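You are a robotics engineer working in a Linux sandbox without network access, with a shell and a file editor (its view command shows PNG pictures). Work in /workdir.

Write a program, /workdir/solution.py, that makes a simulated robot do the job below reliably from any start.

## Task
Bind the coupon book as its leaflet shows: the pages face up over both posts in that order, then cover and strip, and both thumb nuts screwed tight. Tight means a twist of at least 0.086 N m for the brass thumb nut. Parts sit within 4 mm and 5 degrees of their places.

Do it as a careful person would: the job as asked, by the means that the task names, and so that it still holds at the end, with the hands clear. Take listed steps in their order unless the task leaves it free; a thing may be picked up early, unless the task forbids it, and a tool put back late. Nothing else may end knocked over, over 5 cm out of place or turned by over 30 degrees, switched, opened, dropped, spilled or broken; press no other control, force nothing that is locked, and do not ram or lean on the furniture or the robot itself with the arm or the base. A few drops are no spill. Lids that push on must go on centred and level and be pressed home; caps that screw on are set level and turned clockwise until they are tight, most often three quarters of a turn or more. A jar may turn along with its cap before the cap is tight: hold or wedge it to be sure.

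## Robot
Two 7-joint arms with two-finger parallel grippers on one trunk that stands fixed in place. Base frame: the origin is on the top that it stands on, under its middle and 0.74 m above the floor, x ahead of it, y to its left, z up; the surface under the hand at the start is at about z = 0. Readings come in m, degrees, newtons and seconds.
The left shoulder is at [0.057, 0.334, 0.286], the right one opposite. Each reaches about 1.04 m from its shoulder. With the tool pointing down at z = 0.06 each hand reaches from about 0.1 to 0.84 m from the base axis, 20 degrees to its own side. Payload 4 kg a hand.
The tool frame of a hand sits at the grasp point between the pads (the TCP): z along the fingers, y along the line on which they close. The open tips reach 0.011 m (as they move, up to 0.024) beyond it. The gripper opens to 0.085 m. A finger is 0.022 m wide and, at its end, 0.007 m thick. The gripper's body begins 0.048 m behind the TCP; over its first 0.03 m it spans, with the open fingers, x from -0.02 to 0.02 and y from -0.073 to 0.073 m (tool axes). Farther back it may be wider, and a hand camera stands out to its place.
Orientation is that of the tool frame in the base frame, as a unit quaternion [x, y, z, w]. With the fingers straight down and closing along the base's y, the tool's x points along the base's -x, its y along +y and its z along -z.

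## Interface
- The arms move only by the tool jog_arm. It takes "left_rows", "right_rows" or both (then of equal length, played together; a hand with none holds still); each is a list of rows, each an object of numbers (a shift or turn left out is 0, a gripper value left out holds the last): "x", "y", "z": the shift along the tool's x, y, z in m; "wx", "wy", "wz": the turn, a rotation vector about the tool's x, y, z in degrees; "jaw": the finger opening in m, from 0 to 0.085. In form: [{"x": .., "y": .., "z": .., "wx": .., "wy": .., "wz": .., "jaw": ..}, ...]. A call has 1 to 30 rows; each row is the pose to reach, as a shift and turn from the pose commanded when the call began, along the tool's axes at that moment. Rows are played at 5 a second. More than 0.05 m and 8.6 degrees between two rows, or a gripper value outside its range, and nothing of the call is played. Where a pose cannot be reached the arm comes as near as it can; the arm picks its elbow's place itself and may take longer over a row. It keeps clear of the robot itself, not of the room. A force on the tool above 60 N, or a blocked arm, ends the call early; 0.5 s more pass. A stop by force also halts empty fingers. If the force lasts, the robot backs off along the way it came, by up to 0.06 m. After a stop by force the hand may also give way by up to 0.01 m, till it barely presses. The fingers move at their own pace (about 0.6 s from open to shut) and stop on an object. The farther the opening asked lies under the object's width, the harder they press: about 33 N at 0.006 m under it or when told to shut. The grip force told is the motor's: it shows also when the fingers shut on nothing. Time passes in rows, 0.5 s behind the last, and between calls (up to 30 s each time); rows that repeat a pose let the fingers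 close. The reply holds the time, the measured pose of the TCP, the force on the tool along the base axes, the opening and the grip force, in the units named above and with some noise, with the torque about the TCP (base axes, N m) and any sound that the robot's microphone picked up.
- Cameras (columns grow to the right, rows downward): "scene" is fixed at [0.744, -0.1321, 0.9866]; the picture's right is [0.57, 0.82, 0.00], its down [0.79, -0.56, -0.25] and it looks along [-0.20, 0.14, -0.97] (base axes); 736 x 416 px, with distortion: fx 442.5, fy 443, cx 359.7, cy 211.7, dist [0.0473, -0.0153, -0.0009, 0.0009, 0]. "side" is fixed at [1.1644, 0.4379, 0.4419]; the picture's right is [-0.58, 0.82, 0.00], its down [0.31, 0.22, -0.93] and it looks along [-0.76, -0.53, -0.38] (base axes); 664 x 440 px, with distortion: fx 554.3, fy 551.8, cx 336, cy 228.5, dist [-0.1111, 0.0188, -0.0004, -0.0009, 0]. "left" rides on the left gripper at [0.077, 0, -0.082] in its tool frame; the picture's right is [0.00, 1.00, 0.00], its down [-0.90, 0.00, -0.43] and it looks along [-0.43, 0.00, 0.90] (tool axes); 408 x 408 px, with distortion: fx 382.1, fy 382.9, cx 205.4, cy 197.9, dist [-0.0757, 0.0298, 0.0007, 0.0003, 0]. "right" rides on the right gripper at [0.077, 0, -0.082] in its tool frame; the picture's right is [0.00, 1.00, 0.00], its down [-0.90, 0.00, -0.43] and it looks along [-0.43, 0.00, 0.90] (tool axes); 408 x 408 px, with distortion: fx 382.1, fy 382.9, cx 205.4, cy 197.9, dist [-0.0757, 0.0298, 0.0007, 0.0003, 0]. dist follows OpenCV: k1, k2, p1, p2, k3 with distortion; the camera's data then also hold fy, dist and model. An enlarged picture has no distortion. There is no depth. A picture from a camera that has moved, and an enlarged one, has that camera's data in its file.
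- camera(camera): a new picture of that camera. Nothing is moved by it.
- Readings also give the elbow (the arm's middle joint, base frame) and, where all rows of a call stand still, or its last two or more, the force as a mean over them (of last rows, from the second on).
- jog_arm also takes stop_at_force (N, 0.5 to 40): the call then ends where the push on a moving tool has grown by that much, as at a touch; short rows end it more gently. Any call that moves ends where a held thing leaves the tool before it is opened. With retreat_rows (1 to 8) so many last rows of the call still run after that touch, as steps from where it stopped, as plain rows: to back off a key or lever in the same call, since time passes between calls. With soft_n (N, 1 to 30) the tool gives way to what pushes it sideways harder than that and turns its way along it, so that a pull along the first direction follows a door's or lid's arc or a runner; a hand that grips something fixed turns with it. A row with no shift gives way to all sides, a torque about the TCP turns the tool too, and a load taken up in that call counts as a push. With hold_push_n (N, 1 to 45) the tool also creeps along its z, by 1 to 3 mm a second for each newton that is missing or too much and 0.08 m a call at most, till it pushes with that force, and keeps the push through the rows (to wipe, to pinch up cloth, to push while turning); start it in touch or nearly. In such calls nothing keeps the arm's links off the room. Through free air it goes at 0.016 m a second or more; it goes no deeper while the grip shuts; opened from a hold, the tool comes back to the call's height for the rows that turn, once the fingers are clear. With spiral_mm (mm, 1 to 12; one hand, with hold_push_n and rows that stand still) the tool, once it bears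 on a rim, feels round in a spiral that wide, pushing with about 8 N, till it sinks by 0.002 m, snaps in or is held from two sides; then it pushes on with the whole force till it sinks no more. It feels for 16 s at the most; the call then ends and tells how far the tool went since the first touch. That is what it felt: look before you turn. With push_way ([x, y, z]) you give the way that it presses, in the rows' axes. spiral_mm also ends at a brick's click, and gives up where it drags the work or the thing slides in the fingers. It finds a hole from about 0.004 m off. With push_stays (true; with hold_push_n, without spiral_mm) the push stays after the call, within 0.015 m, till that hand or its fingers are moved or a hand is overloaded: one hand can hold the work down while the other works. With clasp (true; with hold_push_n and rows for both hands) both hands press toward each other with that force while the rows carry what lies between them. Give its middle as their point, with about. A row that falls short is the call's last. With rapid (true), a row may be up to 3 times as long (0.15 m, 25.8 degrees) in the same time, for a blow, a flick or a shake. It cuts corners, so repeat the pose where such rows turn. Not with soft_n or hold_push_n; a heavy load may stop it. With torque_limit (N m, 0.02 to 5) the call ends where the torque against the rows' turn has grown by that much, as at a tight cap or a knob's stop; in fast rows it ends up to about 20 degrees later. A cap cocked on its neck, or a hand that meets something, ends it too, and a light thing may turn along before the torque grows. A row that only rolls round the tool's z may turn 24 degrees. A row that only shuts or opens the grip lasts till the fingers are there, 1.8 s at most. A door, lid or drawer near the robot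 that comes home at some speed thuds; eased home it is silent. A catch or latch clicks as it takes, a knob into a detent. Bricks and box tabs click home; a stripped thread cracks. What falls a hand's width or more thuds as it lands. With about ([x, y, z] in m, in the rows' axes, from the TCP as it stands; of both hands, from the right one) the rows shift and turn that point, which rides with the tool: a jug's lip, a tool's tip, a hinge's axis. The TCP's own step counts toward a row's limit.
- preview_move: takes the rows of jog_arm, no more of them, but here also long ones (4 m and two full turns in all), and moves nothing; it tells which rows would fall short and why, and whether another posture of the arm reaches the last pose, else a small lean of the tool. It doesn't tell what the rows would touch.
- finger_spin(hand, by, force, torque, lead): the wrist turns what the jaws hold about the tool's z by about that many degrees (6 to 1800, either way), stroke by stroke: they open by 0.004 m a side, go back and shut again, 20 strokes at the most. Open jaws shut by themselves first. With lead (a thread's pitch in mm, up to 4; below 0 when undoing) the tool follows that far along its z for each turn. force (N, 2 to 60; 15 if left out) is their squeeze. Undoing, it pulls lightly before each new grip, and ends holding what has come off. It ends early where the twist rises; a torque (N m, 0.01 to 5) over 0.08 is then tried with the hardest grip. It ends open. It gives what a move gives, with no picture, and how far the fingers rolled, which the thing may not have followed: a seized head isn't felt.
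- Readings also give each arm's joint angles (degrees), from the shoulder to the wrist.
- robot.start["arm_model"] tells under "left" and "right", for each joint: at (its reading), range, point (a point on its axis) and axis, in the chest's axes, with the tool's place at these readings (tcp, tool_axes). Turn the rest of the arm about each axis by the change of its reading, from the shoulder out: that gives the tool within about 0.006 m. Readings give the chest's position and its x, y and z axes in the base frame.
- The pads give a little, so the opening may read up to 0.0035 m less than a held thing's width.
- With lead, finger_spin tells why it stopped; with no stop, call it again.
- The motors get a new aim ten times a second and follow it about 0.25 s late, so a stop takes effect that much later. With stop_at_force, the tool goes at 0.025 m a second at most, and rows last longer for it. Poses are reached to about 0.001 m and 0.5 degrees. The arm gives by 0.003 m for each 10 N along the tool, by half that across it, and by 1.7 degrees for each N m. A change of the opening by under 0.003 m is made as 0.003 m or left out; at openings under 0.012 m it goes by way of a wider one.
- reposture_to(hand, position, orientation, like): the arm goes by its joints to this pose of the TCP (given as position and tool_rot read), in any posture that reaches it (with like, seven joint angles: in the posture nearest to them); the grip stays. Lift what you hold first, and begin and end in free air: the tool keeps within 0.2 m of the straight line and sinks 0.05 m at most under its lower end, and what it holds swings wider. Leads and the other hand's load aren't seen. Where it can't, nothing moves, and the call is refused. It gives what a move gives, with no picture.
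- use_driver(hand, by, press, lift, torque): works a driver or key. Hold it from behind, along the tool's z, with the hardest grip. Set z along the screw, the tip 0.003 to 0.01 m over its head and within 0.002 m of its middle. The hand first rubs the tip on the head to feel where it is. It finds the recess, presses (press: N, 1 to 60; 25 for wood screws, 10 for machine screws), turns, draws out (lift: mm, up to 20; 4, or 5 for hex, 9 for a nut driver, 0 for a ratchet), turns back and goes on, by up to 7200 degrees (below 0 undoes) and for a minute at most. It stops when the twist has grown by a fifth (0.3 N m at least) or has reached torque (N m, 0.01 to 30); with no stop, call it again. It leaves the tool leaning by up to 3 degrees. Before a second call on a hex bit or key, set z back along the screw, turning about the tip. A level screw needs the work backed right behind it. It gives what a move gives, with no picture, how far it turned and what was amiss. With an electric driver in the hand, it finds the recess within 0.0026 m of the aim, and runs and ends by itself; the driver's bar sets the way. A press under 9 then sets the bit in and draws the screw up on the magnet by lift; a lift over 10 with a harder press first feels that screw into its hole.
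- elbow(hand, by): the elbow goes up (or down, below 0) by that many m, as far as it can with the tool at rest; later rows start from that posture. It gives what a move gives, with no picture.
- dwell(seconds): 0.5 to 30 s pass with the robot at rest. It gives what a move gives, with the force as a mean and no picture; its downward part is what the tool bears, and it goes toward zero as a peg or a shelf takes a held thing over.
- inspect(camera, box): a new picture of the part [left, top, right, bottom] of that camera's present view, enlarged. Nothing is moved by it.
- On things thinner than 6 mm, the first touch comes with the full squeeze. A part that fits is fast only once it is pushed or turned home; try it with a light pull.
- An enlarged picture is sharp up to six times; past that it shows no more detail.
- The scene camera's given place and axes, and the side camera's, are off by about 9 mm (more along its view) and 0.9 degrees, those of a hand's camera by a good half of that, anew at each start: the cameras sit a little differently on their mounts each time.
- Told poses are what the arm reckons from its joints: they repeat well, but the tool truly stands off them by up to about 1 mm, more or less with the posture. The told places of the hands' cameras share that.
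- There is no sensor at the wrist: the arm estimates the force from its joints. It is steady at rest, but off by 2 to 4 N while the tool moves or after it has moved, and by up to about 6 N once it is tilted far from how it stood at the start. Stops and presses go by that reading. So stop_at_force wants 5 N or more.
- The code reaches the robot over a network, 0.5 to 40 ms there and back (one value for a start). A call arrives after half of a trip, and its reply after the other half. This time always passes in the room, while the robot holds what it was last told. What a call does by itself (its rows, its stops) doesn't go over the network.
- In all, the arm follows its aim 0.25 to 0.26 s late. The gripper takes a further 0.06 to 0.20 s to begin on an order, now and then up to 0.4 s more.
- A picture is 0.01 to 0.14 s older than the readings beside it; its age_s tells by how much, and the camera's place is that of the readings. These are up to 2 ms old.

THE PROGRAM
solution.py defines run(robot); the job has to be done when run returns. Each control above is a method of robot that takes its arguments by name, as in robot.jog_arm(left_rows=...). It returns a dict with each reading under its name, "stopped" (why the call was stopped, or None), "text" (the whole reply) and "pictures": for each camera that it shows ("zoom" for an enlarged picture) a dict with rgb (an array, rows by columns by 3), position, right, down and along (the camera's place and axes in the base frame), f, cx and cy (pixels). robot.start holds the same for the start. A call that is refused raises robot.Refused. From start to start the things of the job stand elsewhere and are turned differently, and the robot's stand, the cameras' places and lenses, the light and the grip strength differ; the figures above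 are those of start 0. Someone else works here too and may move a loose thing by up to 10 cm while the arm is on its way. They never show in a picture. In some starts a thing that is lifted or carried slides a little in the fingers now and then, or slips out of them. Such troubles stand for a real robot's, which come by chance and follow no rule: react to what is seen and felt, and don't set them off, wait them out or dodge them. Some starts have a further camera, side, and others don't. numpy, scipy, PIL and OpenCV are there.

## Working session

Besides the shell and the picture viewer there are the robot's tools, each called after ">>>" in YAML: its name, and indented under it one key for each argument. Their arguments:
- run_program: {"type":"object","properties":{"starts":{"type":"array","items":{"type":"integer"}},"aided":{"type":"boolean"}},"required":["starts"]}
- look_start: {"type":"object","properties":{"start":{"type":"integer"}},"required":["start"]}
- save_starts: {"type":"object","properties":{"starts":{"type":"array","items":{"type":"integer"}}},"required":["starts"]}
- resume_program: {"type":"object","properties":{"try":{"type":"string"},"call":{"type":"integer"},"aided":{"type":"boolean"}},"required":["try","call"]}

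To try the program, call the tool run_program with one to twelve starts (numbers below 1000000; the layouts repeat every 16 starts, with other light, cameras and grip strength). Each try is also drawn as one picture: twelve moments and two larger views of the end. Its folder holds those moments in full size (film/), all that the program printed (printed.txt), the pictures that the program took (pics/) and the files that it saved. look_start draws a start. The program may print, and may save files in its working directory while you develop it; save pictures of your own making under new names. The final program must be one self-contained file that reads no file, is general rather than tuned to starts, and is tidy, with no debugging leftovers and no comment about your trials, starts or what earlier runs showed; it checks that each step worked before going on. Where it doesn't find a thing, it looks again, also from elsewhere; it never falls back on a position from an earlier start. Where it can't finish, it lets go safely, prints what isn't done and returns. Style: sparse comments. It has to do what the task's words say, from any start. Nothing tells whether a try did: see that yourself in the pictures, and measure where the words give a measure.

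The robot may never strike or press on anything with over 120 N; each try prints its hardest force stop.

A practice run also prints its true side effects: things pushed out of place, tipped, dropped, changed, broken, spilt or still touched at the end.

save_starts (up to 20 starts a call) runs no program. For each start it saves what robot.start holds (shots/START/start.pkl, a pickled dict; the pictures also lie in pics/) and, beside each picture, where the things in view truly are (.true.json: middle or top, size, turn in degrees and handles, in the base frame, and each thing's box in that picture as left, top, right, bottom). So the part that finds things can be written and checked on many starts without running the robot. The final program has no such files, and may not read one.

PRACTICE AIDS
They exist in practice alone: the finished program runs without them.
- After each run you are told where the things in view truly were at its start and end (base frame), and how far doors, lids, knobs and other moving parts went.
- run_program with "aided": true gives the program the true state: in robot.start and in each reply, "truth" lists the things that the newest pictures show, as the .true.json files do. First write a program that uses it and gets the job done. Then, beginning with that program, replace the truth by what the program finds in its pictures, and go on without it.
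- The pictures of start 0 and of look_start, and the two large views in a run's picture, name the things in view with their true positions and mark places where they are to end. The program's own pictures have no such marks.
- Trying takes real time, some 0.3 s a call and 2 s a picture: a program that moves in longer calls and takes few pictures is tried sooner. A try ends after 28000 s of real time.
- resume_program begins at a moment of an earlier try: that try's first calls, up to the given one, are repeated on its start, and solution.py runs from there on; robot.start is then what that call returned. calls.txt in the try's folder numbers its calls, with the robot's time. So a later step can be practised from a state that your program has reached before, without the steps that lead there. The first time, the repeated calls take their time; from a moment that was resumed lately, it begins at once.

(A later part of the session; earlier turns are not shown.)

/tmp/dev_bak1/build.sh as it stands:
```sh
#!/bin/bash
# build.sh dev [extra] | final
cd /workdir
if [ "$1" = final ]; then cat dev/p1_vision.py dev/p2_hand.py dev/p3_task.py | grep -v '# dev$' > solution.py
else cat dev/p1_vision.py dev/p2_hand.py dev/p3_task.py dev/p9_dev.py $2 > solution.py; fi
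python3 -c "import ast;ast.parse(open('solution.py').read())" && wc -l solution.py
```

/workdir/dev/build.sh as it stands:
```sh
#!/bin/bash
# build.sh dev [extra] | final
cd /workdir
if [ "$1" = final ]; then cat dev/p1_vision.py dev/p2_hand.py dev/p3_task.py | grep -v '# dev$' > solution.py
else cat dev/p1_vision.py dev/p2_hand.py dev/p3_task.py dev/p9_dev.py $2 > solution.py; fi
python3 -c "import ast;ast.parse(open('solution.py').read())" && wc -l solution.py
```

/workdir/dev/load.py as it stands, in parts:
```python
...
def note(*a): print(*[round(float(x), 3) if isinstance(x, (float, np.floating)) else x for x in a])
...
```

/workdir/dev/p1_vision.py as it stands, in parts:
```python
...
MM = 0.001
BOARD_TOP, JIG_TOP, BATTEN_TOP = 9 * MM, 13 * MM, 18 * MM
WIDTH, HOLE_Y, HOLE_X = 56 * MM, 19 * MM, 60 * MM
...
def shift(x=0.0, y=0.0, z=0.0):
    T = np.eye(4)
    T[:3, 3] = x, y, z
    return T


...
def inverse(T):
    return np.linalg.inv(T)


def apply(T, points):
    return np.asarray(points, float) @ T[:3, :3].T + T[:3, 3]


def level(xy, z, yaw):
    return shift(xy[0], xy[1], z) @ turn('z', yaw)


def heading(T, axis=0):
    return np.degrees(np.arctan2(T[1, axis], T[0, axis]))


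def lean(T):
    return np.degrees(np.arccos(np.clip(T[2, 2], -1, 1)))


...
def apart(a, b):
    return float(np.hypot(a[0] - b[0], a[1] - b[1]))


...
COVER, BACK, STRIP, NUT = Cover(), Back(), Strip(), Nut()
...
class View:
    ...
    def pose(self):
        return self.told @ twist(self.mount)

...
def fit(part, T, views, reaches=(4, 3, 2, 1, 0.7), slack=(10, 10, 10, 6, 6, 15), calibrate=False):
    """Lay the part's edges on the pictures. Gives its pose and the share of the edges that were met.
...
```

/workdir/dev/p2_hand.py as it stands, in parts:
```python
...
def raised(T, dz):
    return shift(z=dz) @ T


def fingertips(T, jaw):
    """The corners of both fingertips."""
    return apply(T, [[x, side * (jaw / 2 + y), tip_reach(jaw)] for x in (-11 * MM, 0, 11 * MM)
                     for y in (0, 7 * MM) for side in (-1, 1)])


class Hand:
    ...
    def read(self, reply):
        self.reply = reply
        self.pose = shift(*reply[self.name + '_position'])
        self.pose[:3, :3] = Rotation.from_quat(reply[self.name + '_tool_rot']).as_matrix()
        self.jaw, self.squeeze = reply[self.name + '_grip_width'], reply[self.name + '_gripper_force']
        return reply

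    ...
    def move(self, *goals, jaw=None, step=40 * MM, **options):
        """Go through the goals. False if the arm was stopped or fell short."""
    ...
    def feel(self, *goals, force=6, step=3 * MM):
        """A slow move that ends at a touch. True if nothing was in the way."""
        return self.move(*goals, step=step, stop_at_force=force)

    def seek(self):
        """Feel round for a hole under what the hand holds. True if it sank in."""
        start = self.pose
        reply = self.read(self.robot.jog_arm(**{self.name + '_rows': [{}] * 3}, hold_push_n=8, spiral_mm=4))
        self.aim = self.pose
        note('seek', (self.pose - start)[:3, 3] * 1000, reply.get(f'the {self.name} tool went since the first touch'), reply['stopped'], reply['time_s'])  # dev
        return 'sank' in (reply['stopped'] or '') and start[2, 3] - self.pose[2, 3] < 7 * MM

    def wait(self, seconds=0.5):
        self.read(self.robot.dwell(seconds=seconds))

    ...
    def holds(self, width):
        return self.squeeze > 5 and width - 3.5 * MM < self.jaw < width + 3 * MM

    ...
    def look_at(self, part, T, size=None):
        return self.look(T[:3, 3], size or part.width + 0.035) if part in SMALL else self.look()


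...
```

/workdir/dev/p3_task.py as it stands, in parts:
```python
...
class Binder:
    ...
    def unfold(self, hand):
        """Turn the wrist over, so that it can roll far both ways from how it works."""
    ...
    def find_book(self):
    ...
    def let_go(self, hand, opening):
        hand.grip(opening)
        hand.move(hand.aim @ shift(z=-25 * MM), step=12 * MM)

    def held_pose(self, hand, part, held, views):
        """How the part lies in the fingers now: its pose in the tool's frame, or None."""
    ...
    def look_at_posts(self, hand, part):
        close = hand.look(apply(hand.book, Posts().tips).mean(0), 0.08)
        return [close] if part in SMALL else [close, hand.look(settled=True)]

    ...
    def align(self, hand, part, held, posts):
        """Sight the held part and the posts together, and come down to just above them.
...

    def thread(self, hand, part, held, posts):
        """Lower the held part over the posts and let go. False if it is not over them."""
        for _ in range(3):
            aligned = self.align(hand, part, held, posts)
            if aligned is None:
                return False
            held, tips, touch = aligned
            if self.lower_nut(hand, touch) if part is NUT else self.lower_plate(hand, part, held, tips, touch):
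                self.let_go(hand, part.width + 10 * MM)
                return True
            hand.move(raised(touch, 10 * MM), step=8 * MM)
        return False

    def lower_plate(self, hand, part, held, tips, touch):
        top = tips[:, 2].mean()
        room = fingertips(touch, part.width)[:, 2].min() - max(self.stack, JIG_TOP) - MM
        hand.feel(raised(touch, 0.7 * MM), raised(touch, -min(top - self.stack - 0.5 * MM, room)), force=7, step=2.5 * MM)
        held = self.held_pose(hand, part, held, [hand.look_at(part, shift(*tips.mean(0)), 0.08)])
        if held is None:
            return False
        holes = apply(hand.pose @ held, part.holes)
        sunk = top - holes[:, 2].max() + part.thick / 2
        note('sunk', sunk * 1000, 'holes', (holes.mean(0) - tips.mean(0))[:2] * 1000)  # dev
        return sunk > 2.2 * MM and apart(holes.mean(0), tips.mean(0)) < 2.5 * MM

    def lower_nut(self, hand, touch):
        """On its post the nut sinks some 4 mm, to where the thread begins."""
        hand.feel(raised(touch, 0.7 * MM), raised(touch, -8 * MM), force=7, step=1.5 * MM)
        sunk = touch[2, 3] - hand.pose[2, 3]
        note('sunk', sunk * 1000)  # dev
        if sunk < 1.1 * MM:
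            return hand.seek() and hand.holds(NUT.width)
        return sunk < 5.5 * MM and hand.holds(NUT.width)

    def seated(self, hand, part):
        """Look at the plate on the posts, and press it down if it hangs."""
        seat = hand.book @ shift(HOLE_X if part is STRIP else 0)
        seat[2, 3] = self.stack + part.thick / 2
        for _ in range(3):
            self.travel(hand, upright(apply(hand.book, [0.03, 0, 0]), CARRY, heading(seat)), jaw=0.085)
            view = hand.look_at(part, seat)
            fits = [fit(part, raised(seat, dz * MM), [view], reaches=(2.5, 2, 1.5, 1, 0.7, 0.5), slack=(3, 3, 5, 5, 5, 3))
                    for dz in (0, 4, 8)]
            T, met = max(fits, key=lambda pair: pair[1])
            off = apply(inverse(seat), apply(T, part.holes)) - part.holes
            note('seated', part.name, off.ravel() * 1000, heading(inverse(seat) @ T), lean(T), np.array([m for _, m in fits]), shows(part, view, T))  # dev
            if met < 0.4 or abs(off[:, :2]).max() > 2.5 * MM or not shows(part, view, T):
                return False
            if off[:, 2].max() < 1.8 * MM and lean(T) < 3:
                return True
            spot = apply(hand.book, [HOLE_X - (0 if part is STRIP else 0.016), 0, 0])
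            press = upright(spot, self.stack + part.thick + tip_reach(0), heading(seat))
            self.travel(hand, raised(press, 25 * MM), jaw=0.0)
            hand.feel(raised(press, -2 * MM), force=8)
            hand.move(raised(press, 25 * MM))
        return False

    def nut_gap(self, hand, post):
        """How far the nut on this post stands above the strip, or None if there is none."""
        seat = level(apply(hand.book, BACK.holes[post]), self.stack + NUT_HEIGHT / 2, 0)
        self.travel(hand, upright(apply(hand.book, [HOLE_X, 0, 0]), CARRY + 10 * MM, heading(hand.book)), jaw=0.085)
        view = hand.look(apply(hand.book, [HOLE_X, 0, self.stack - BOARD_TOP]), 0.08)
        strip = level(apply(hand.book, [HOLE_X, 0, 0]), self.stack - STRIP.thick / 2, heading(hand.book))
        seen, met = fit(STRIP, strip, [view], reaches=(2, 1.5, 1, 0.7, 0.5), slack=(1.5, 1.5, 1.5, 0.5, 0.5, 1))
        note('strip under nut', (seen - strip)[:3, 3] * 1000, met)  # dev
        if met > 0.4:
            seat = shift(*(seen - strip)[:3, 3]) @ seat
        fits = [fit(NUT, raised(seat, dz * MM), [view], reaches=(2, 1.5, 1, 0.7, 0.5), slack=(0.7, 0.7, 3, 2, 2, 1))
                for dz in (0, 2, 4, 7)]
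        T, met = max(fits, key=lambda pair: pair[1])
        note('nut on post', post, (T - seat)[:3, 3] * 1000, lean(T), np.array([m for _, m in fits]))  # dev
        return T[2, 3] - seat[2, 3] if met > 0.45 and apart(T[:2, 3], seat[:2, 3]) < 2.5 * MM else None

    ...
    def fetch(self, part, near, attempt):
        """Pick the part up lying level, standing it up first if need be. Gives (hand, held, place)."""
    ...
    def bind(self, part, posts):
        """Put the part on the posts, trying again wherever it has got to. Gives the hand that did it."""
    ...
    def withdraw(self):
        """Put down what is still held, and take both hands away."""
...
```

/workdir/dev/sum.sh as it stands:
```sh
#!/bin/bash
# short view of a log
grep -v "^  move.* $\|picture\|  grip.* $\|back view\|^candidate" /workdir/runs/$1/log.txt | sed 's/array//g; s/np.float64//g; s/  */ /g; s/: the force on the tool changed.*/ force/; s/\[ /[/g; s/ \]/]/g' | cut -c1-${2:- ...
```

```bash
cd /workdir && sed -n '/^grasp/,$p' runs/016_start3/log.txt | grep -v "picture\|^  move" | sed 's/array//g; s/np.float64//g; s/  */ /g; s/: the force on the tool changed.*/ force/; s/\[ /[/g; s/ \]/]/g; s/ q \[[^]]*\]//' | cut -c1-260 | head -70
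```

```text
grasp nut [556.68 165.16 37.32] 150.179 0.0 room 9.46 roll 11.15 of 105
still there [-0.05 0.26 0.25] 0.89
 grip 0.011 -> 0.015 18.5 [-0.1, -0.1, 1.1] 
held nut [-0.26 0.48 21.64] [-0.91 -1.33 149.43] 0.967 (0, 0, 0) was [-0.02 0. 21.64]
posts [-0.21 -0.4 0.02] 0.73 (-1.5, 0)
OFFSET 3 0 [3.13 -0.09 2.65]
sunk 0.552
seek [7.6 6. -31.7] [0.0074, 0.0063, -0.0313] stopped in row 3 (left hand): it sank and bears again, or is held from two sides; the commanded pose is now the measured one 164.6
RESULT False [11.63 5.81 -32.25] [1.1, 1.3, 2.3] [('back', [0.439, 0.1, 0.027])]
UNDO it has come off its thread and is still held -110.0 0.015 18.2 [-6.4 5.7 6.2] [('back', [0.442, 0.096, 0.028])]
LIFTED [(' nut', [0.386, 0.091, 0.033]), ('back', [0.442, 0.096, 0.028])]
held nut [-0.49 0.18 21.64] [-0.04 11.98 0.01] 0.446 (9, -3, 12) was [-0.26 0. 21.64]
held nut [-0.4 0.29 21.64] [0.15 25.4 -0.04] 0.718 (0, 3, 12) was [-0.49 0.18 21.64]
held nut [-0.25 0.17 21.64] [0.03 27.19 -0.01] 0.801 (0, 3, 0) was [-0.4 0.29 21.64]
posts None 0.4 (0, -1.5)
```

```bash
cd /workdir && python3 - <<'E'
p='dev/p3_task.py'; s=open(p).read()
def rep(a,b):
    global s
    assert s.count(a)==1, (s.count(a),a)
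    s=s.replace(a,b)
a=s.index("    def thread("); b=s.index("    def seated(")
s=s[:a]+'''    def thread(self, hand, part, held, posts):
        """Lower the held part over the posts and let go. False if it is not over them."""
        lower = self.lower_nut if part is NUT else self.lower_plate
        for _ in range(3):
            aligned = self.align(hand, part, held, posts)
            if aligned is None:
                return False
            held, tips, touch = aligned
            if lower(hand, part, held, tips, touch):
                self.let_go(hand, part.width + 10 * MM)
                return True
            hand.move(raised(touch, 10 * MM), step=8 * MM)
        return False

    def lower_plate(self, hand, part, held, tips, touch):
        top = tips[:, 2].mean()
        room = fingertips(touch, part.width)[:, 2].min() - max(self.stack, JIG_TOP) - MM
        hand.feel(raised(touch, 0.7 * MM), raised(touch, -min(top - self.stack - 0.5 * MM, room)), force=7, step=2.5 * MM)
        held = self.held_pose(hand, part, held, [hand.look_at(part, shift(*tips.mean(0)), 0.08)])
        if held is None:
            return False
        holes = apply(hand.pose @ held, part.holes)
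        sunk = top - holes[:, 2].max() + part.thick / 2
        note('sunk', sunk * 1000, 'holes', (holes.mean(0) - tips.mean(0))[:2] * 1000)  # dev
        return sunk > 2.2 * MM and apart(holes.mean(0), tips.mean(0)) < 2.5 * MM

    def lower_nut(self, hand, part, held, tips, touch):
        """Over its post the nut sinks almost 3 mm, and the thread takes hold of it."""
        hand.feel(raised(touch, 0.7 * MM), raised(touch, -7 * MM), force=7, step=1.5 * MM)
        sunk = touch[2, 3] - hand.pose[2, 3]
        note('sunk', sunk * 1000)  # dev
        if sunk > 5.5 * MM or not hand.holds(part.width):
            return False
        if sunk > 2 * MM:
            return True
        # A light pull tells: if the nut has caught, the book comes along.
        pressed, heights = hand.aim, []
        for goal in (pressed, raised(pressed, 4 * MM)):
            hand.move(goal, step=2 * MM)
            strip = self.sight_strip(hand, self.look_at_posts(hand, part)[0], (0.7, 0.7, 4, 3, 2, 0.7))
            heights.append(apply(strip, apply(inverse(self.strip_seat(hand)), tips))[0, 2])
        note('pull', (heights[1] - heights[0]) * 1000)  # dev
        if heights[1] - heights[0] > 1.7 * MM:
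            hand.move(pressed, step=2 * MM)
            return True
        # It stood on the tip, which shows how deep it lies in the fingers.
        held[2, 3] += 0.4 * MM - sunk
        return False

    def strip_seat(self, hand):
        return level(apply(hand.book, [HOLE_X, 0, 0]), self.stack - STRIP.thick / 2, heading(hand.book))

    def sight_strip(self, hand, view, slack):
        """The pose of the strip on the posts."""
        seat = self.strip_seat(hand)
        fits = [fit(STRIP, raised(seat, dz * MM), [view], reaches=(2, 1.5, 1, 0.7, 0.5), slack=slack) for dz in (0, 2, 4)]
        T, met = max(fits, key=lambda pair: pair[1])
        note('strip on posts', (T - seat)[:3, 3] * 1000, lean(T), np.array([m for _, m in fits]))  # dev
        return T if met > 0.25 else seat

'''+s[b:]
a=s.index("        strip = level(apply(hand.book, [HOLE_X, 0, 0]), self.stack - STRIP"); b=s.index("        fits = [fit(NUT, raised(seat")
s=s[:a]+'''        strip = self.sight_strip(hand, view, (1.5, 1.5, 1.5, 0.5, 0.5, 1))
        seat = shift(*(strip - self.strip_seat(hand))[:3, 3]) @ seat
'''+s[b:]
open(p,'w').write(s)
p='dev/p2_hand.py'; s=open(p).read()
a=s.index("    def seek("); b=s.index("    def wait(")
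s=s[:a]+s[b:]
open(p,'w').write(s)
E
cat > dev/x1.py <<'E'

def run(robot):
    b = Binder(robot)
    for h in b.hands: b.unfold(h)
    b.find_book()
    b.bind(STRIP, [0, 1]); b.stack += STRIP.thick
    for post, dz in ((0, 1.3), (1, 3.5)):
        h, held, T = b.fetch(NUT, None, 0)
        if held is None: h, held, T = b.fetch(NUT, None, 1)
        held[2, 3] -= dz * MM
        note('THREAD', b.thread(h, NUT, held, [post]))
    b.withdraw()
E
dev/build.sh dev "dev/x1.py"
```

```text
1391 solution.py
```

>>> run_program:
  starts: [15]

```text
start 15: the program ran to its end; ended at 753 s after 463 calls; force stops 0; side effects: none; picture: runs/017_start15/film.png
truly, at the start (base frame, m): purple coupon page middle [0.389, 0.225, 0.019], turned 88.0 degrees; blue coupon page middle [0.555, -0.12, 0.019], turned 93.0 degrees; teal coupon page middle [0.556, 0.32, 0.019], turned 92.0 degrees; green coupon page middle [0.388, -0.025, 0.019], turned 87.0 degrees; yellow coupon page middle [0.556, 0.225, 0.019], turned 87.0 degrees; orange coupon page middle [0.388, -0.12, 0.019], turned 92.0 degrees; red coupon page middle [0.389, 0.32, 0.019], turned 93.0 degrees; cream heart cover middle [0.552, -0.025, 0.02], turned 92.0 degrees; walnut binding strip middle [0.657, 0.073, 0.008], turned -85.0 degrees; brass thumb nut middle [0.656, -0.011, 0.007], turned 86.0 degrees; brass thumb nut middle [0.57, 0.168, 0.015], turned -98.0 degrees; coupon book leaflet middle [0.178, 0.017, 0.133], turned 94.0 degrees; coupon book back middle [0.44, 0.1, 0.027], turned 90.0 degrees; coupon book board middle [0.47, 0.1, 0.009], turned 90.0 degrees
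truly, at the end (base frame, m): purple coupon page middle [0.389, 0.225, 0.019], turned 88.0 degrees; blue coupon page middle [0.556, -0.12, 0.019], turned 93.0 degrees; teal coupon page middle [0.556, 0.32, 0.019], turned 92.0 degrees; green coupon page middle [0.389, -0.025, 0.019], turned 87.0 degrees; yellow coupon page middle [0.556, 0.225, 0.019], turned 87.0 degrees; orange coupon page middle [0.389, -0.12, 0.019], turned 92.0 degrees; red coupon page middle [0.389, 0.32, 0.019], turned 93.0 degrees; cream heart cover middle [0.552, -0.025, 0.02], turned 92.0 degrees; walnut binding strip middle [0.38, 0.099, 0.016], turned 90.0 degrees; brass thumb nut middle [0.381, 0.081, 0.048], turned -20.0 degrees; brass thumb nut middle [0.381, 0.119, 0.048], turned -68.0 degrees
```

```bash
cd /workdir && cat runs/017_start15/printed.txt; dev/sum.sh 017_start15 220 | sed -n '3,$p'
```

```text
small strip [((0.94), ([348.43, 293.91])), ((0.86), ([347.18, 338.91])), ((0.82), ([319.68, 320.16]))]
fit strip [345.78 338.9 18.41] [345.8 340.52 16.35] -175.788 94.443 [0.15 0.09 0.21 0.09 0.13 0.1 0.26 0.11 0.19 0.07 0.09 0.09]
fit strip [346.34 295.69 20.57] [344.93 295.31 23.77] -178.188 61.703 [0.15 0.18 0.11 0.18 0.1 0.24 0.12 0.24 0.11 0.18 0.18 0.13]
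small strip [((0.9), ([346.66, 340.16])), ((0.89), ([345.41, 295.16])), ((0.81), ([319.16, 321.41]))]
fit strip [345.7 295.74 20.63] [345.07 295.98 16.57] -177.695 84.645 [0.16 0.2 0.11 0.2 0.11 0.25 0.09 0.28 0.12 0.16 0.17 0.15]
fit strip [345.11 338.38 20.7] [342.67 337.83 22.19] -176.797 154.454 [0.16 0.11 0.23 0.09 0.12 0.1 0.22 0.11 0.14 0.08 0.33 0.08]
small strip [((0.91), ([450.93, 327.66])), ((0.72), ([424.68, 343.91])), ((0.63), ([438.43, 296.41]))]
fit strip [445. 323.98 35.93] [444.07 323.55 28.69] 92.227 150.525 [0.22 0.27 0.26 0.28 0.11 0.18 0.24 0.09 0.25 0.26 0.3 0.31]
fit strip [431.77 343.9 18.4] [428.93 344.49 25.38] -176.767 72.893 [0.1 0.14 0.09 0.11 0.07 0.32 0.07 0.25 0.07 0.18 0.12 0.11]
small strip [((0.86), ([319.68, 321.41])), ((0.85), ([347.18, 340.16])), ((0.85), ([348.43, 295.16]))]
fit strip [320.19 320.78 16.25] [320.29 321.27 15.95] 94.051 23.039 [0.14 0.23 0.42 0.42 0.16 0.3 0.13 0.41 0.12 0.26 0.12 0.22]
fit strip [341.72 296.03 21.9] [343.76 296.13 26.73] -176.803 109.511 [0.22 0.13 0.33 0.12 0.3 0.11 0.32 0.13 0.4 0.09 0.3 0.12]
small strip [((0.92), ([348.43, 293.91])), ((0.86), ([347.18, 338.91])), ((0.82), ([319.68, 320.16]))]
fit strip [345.77 338.89 18.45] [346.3 340.26 16.09] -175.676 94.394 [0.18 0.09 0.23 0.09 0.12 0.09 0.26 0.1 0.2 0.07 0.13 0.08]
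fit strip [341.61 295.96 22.14] [343.67 296.02 27.55] -176.808 109.575 [0.21 0.12 0.31 0.11 0.33 0.12 0.27 0.15 0.38 0.09 0.32 0.12]
small strip [((0.92), ([346.66, 340.16])), ((0.9), ([345.41, 295.16])), ((0.82), ([319.16, 320.16]))]
fit strip [345.72 295.73 20.56] [344.94 295.35 23.52] -178.204 62.021 [0.14 0.18 0.11 0.2 0.11 0.25 0.1 0.23 0.12 0.16 0.17 0.15]
fit strip [345.11 338.38 20.62] [343.24 338.11 20.87] -171.693 15.171 [0.23 0.1 0.22 0.1 0.11 0.09 0.21 0.1 0.14 0.1 0.17 0.08]
small strip [((0.93), ([450.93, 327.66])), ((0.71), ([424.68, 343.91])), ((0.63), ([424.68, 300.16]))]
fit strip [445.05 324.37 33.89] [443.72 324.04 26.28] 91.622 11.665 [0.44 0.46 0.35 0.35 0.16 0.24 0.27 0.14 0.29 0.29 0.3 0.29]
fit strip [431.74 343.9 18.47] [430.96 344.47 16.78] -179.106 116.255 [0.11 0.15 0.09 0.11 0.08 0.13 0.08 0.2 0.09 0.22 0.09 0.12]
small strip [((0.87), ([345.93, 295.16])), ((0.86), ([319.68, 321.41])), ((0.85), ([347.18, 340.16]))]
fit strip [338.07 330.94 -10.1] [333.63 329.36 -9.33] 94.177 124.024 [0.07 0.06 0.05 0.07 0.06 0.03 0.06 0.05 0.05 0.17 0.1 0.14]
fit strip [341.57 296.04 21.9] [340.24 295.91 27.43] -176.866 110.311 [0.19 0.13 0.28 0.11 0.3 0.11 0.28 0.15 0.36 0.08 0.3 0.12]
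small strip []
small strip [((0.32), ([572.9 , 177.69])), ((0.31), ([499.15, 103.94])), ((0.31), ([479.15, 78.94]))]
fit strip [506.23 96.96 11.68] [506.86 95.85 11.87] 93.377 64.855 [0.13 0.15 0.13 0.15 0.38 0.4 0.09 0.14 0.28 0.28 0.12 0.16]
fit strip [482.9 86.66 43.82] [485.85 86.59 40.89] 92.775 8.42 [0.22 0.24 0.22 0.18 0.11 0.14 0.18 0.18 0.17 0.17 0.14 0.14]
small strip [((1.04), ([651.65, 72.95])), ((0.48), ([664.15, 42.95])), ((0.4), ([642.9 , 10.45]))]
fit strip [655.64 74.91 1.57] [657.46 73.45 6.26] 94.999 94.934 [0.35 0.17 0.41 0.2 0.26 0.19 0.27 0.18 0.64 0.15 0.16 0.15]
grasp strip [660.45 73.71 21.93] 4.999 0.0 room 5.587 roll 151.669 of 6
still there [0.15 -0.42 1.36] 0.654
lay 0.451 [444.08 402.45 33.03] 120.138 69.89
 preview every row is in reach
 move left [444.08 402.45 27.03] miss [-1.86 1.82 3.2] [-0.24 -0.21 0.24] F [1.8, -2.5, 1.8] jaw 0.056 19.2 q [-9. 64. -39. 92. -123. -89. 3.] 375.2 stopped in row 12 (left hand) force
small strip [((1.22), ([439.66, 401.32])), ((0.72), ([433.41, 342.57])), ((0.72), ([390.91, 341.32]))]
fit strip [442.81 402.82 10.12] [441.75 402.36 13.52] -150.061 0.373 [0.93 0.19 0.93 0.13 0.46 0.16 0.2 0.16 0.38 0.14 0.93 0.14]
grasp strip [441.74 402.48 31.18] 119.94 0.373 room 7.858 roll 70.153 of 10
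still there [0.36 0.18 -0.56] 0.943
held strip [-0.97 0.62 18.89] [-0.56 -0.17 -0.48] 0.883 (0, 0, 0) was [-0.35 0. 18.29]
posts [-0. -0.43 -0.04 -0. -0.43 0.05] 0.783 (0, 0)
held strip [-0.64 0.74 18.51] [-0.32 -0.02 -0.37] 0.881 (0, 0, 0) was [-0.97 0.62 18.89]
posts [0.5 -0.51 -0.06 0.53 -0.51 0.03] 0.768 (0, 0)
held strip [-0.56 1.03 18.67] [-0.26 0.1 -0.33] 0.885 (0, 0, 0) was [-0.64 0.74 18.51]
posts [0.47 -0.58 -0.23 0.48 -0.58 -0.14] 0.776 (0, 0)
lay 0.024 [439.1 409.04 31.17] -179.862 10.972
 preview every row is in reach
 move left [439.1 409.04 25.17] miss [0.68 -0.12 6.34] [-0.34 -0.12 -0.02] F [0.8, -0.5, 0.9] jaw 0.056 21.4 q [-39. 44. -40. 116. -132. -37. -33.] 460.9 stopped in row 10 (left hand) force
book (([0.34, -0.32]), (-0.12424571284257128))
small strip [((1.42), ([438.41, 411.32])), ((0.74), ([433.41, 342.57])), ((0.7), ([390.91, 341.32]))]
fit strip [438. 410.21 22.57] [438.91 410.39 17.69] -88.164 7.276 [0.16 0.6 0.16 0.59 0.19 0.45 0.15 0.44 0.14 0.39 0.13 0.46]
grasp strip [440.85 409.27 35.22] -177.747 7.276 room 8.676 roll 9.259 of 6
still there [-0.64 -0.29 0.11] 0.601
small strip [((1.44), ([437.66, 417.89])), ((0.73), ([431.41, 342.89])), ((0.72), ([390.16, 341.64]))]
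fit strip [439.48 414.3 14.15] [439.45 415.65 13.72] 92.089 0.399 [0.85 0.84 0.26 0.26 0.16 0.34 0.18 0.52 0.23 0.52 0.65 0.65]
grasp strip [442.47 415.64 31.38] -177.91 0.399 room 7.96 roll 9.869 of 6
still there [0.24 0.38 -0.78] 0.791
held strip [2.94 0.35 18.01] [-0.45 -1.29 179.84] 0.839 (0, 0, 0) was [3.02 0. 17.48]
posts [0.11 -0.38 -0.13 0.16 -0.38 -0.06] 0.766 (0, 0)
held strip [3.36 0.63 17.98] [-0.56 -1.19 179.85] 0.842 (0, 0, 0) was [2.94 0.35 18.01]
posts [0.04 -0.28 -0.2 0.21 -0.28 -0.12] 0.781 (0, 0)
 move left [383.75 99.31 34.7] miss [0.5 -0.79 24.79] [0.16 0.24 0.14] F [0.3, -1.5, -0.1] jaw 0.056 20.0 q [9. 41. -40. 113. -139. -41. -74.] 540.5 stopped in row 8 (left hand) force
held strip [2.8 0.61 18.1] [-0.09 -1. 179.74] 0.81 (0, 0, 0) was [3.36 0.63 17.98]
sunk 7.076 holes [1.28 0.37]
seated strip [-1.05 -0.35 0.38 -1.11 -0.36 -0.48] 0.071 1.723 [0.57 0.57 0.57] True
small nut [((0.94), ([570.93, 168.91])), ((0.34), ([572.18, 201.41])), ((0.33), ([518.43, 206.41]))]
fit nut [570.3 167.71 14.03] [570.23 168.15 15.1] 90.431 3.383 [0.83 0.42 0.53 0.38 0.43 0.38 0.57]
shade top [0.8965634703636169, 1.031140685081482]
grasp nut [570.23 168.15 36.96] 150.138 0.0 room 9.105 roll 11.953 of 105
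still there [-0.03 0.33 0.33] 0.873
held nut [0.62 0.83 20.] [3.2 -2.22 149.77] 0.934 (0, 0, 0) was [-0.14 0. 20.]
posts [-0.33 -0.57 0.18] 0.78 (0, 0)
 move left [380.66 117.9 64.14] miss [-0.61 -0.86 4.45] [-0.02 0.1 -0.33] F [-1.4, -0.2, 1.2] jaw 0.015 19.4 q [6. 39. -43. 116. -135. -42. -78.] 590.6 stopped in row 13 (left hand) force
sunk 2.541
THREAD True
small nut [((0.88), ([536.66, 226.41])), ((0.43), ([552.91, 246.41])), ((0.41), ([519.16, 205.16]))]
fit nut [534.57 225.83 20.58] [533.24 226.13 23.19] -119.193 87.068 [0.22 0.24 0.28 0.29 0.29 0.18 0.31]
fit nut [537.91 225.16 14.] [536.41 223.98 15.42] -150.303 83.896 [0.26 0.26 0.24 0.22 0.27 0.28 0.28]
small nut [((0.57), ([654.88, -11.09]))]
fit nut [657.35 -10.99 4.24] [656.43 -10.76 7.16] 85.754 95.035 [0.49 0.87 0.44 0.58 0.64 0.53 0.86]
shade end [0.1558477282524109]
grasp nut [661.42 -11.12 27.01] -4.184 0.0 room 8.157 roll 147.705 of 4
still there [0.06 -0.63 0.23] 0.756
lay 0.397 [521.12 -194.8 32.38] -89.862 73.443
 preview every row is in reach
 move right [521.12 -194.8 26.38] miss [-4.48 0.5 2.47] [-0.02 -0.34 -0.15] F [-3.3, -0.4, 0.0] jaw 0.014 19.4 q [33. 76. -20. 63. -124. -102. 23.] 675.9 stopped in row 11 (right hand) force
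small nut [((0.89), ([522.4 , -204.74]))]
fit nut [522.4 -204.74 14.] [522.16 -204.63 15.19] 90.407 1.994 [0.84 0.39 0.55 0.57 0.28 0.31 0.57]
shade top [1.0389015674591064, 1.0084425210952759]
grasp nut [522.16 -204.63 37.05] -149.862 0.0 room 9.191 roll 14.596 of 105
still there [-0.35 -0.22 0.48] 0.834
held nut [2.52 0.14 17.91] [-2.89 -0.39 -150.26] 0.87 (0, 0, 0) was [-0.1 0. 17.91]
posts [-0.48 -0.49 -0.03] 0.726 (0, 0)
 move right [382.63 81.22 61.96] miss [2.21 0.17 6.56] [0.48 0.08 -0.03] F [-1.1, 0.8, 1.2] jaw 0.015 18.4 q [35. 48. -30. 89. -149. -51. -77.] 716.6 stopped in row 14 (right hand) force
sunk 0.359
strip on posts [-0.25 -0.56 -0.1] 0.755 [0.63 0.63 0.33]
strip on posts [-0.38 -0.33 -0.13] 0.896 [0.66 0.66 0.39]
pull -0.039
held nut [-11.63 -0.15 17.95] [-3.12 -0.25 -150.26] 0.665 (-9, -3, 0) was [2.52 0.14 17.95]
held nut [2.35 0.26 17.95] [-19.12 4.13 -149.21] 0.508 (9, 3, 12) was [-11.63 -0.15 17.95]
held nut [2.03 -0.03 17.95] [-20. 4.51 -149.09] 0.795 (0, 3, 0) was [2.35 0.26 17.95]
posts [0.53 -0.1 -0.27] 0.766 (0, 0)
 move right [376.99 80.9 61.59] miss [1. -0.04 5.64] [-0.05 -0.2 -0.07] F [-1.5, 0.1, -0.3] jaw 0.014 19.1 q [47. 43. -21. 99. -137. -42. -95.] 737.0 stopped in row 13 (right hand) force
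sunk 1.292
strip on posts [0.17 -0.35 -0.16] 0.542 [0.58 0.58 0.15]
strip on posts [0.35 -0.64 3.44] 0.968 [0.29 0.59 0.59]
pull 3.641
THREAD True
```

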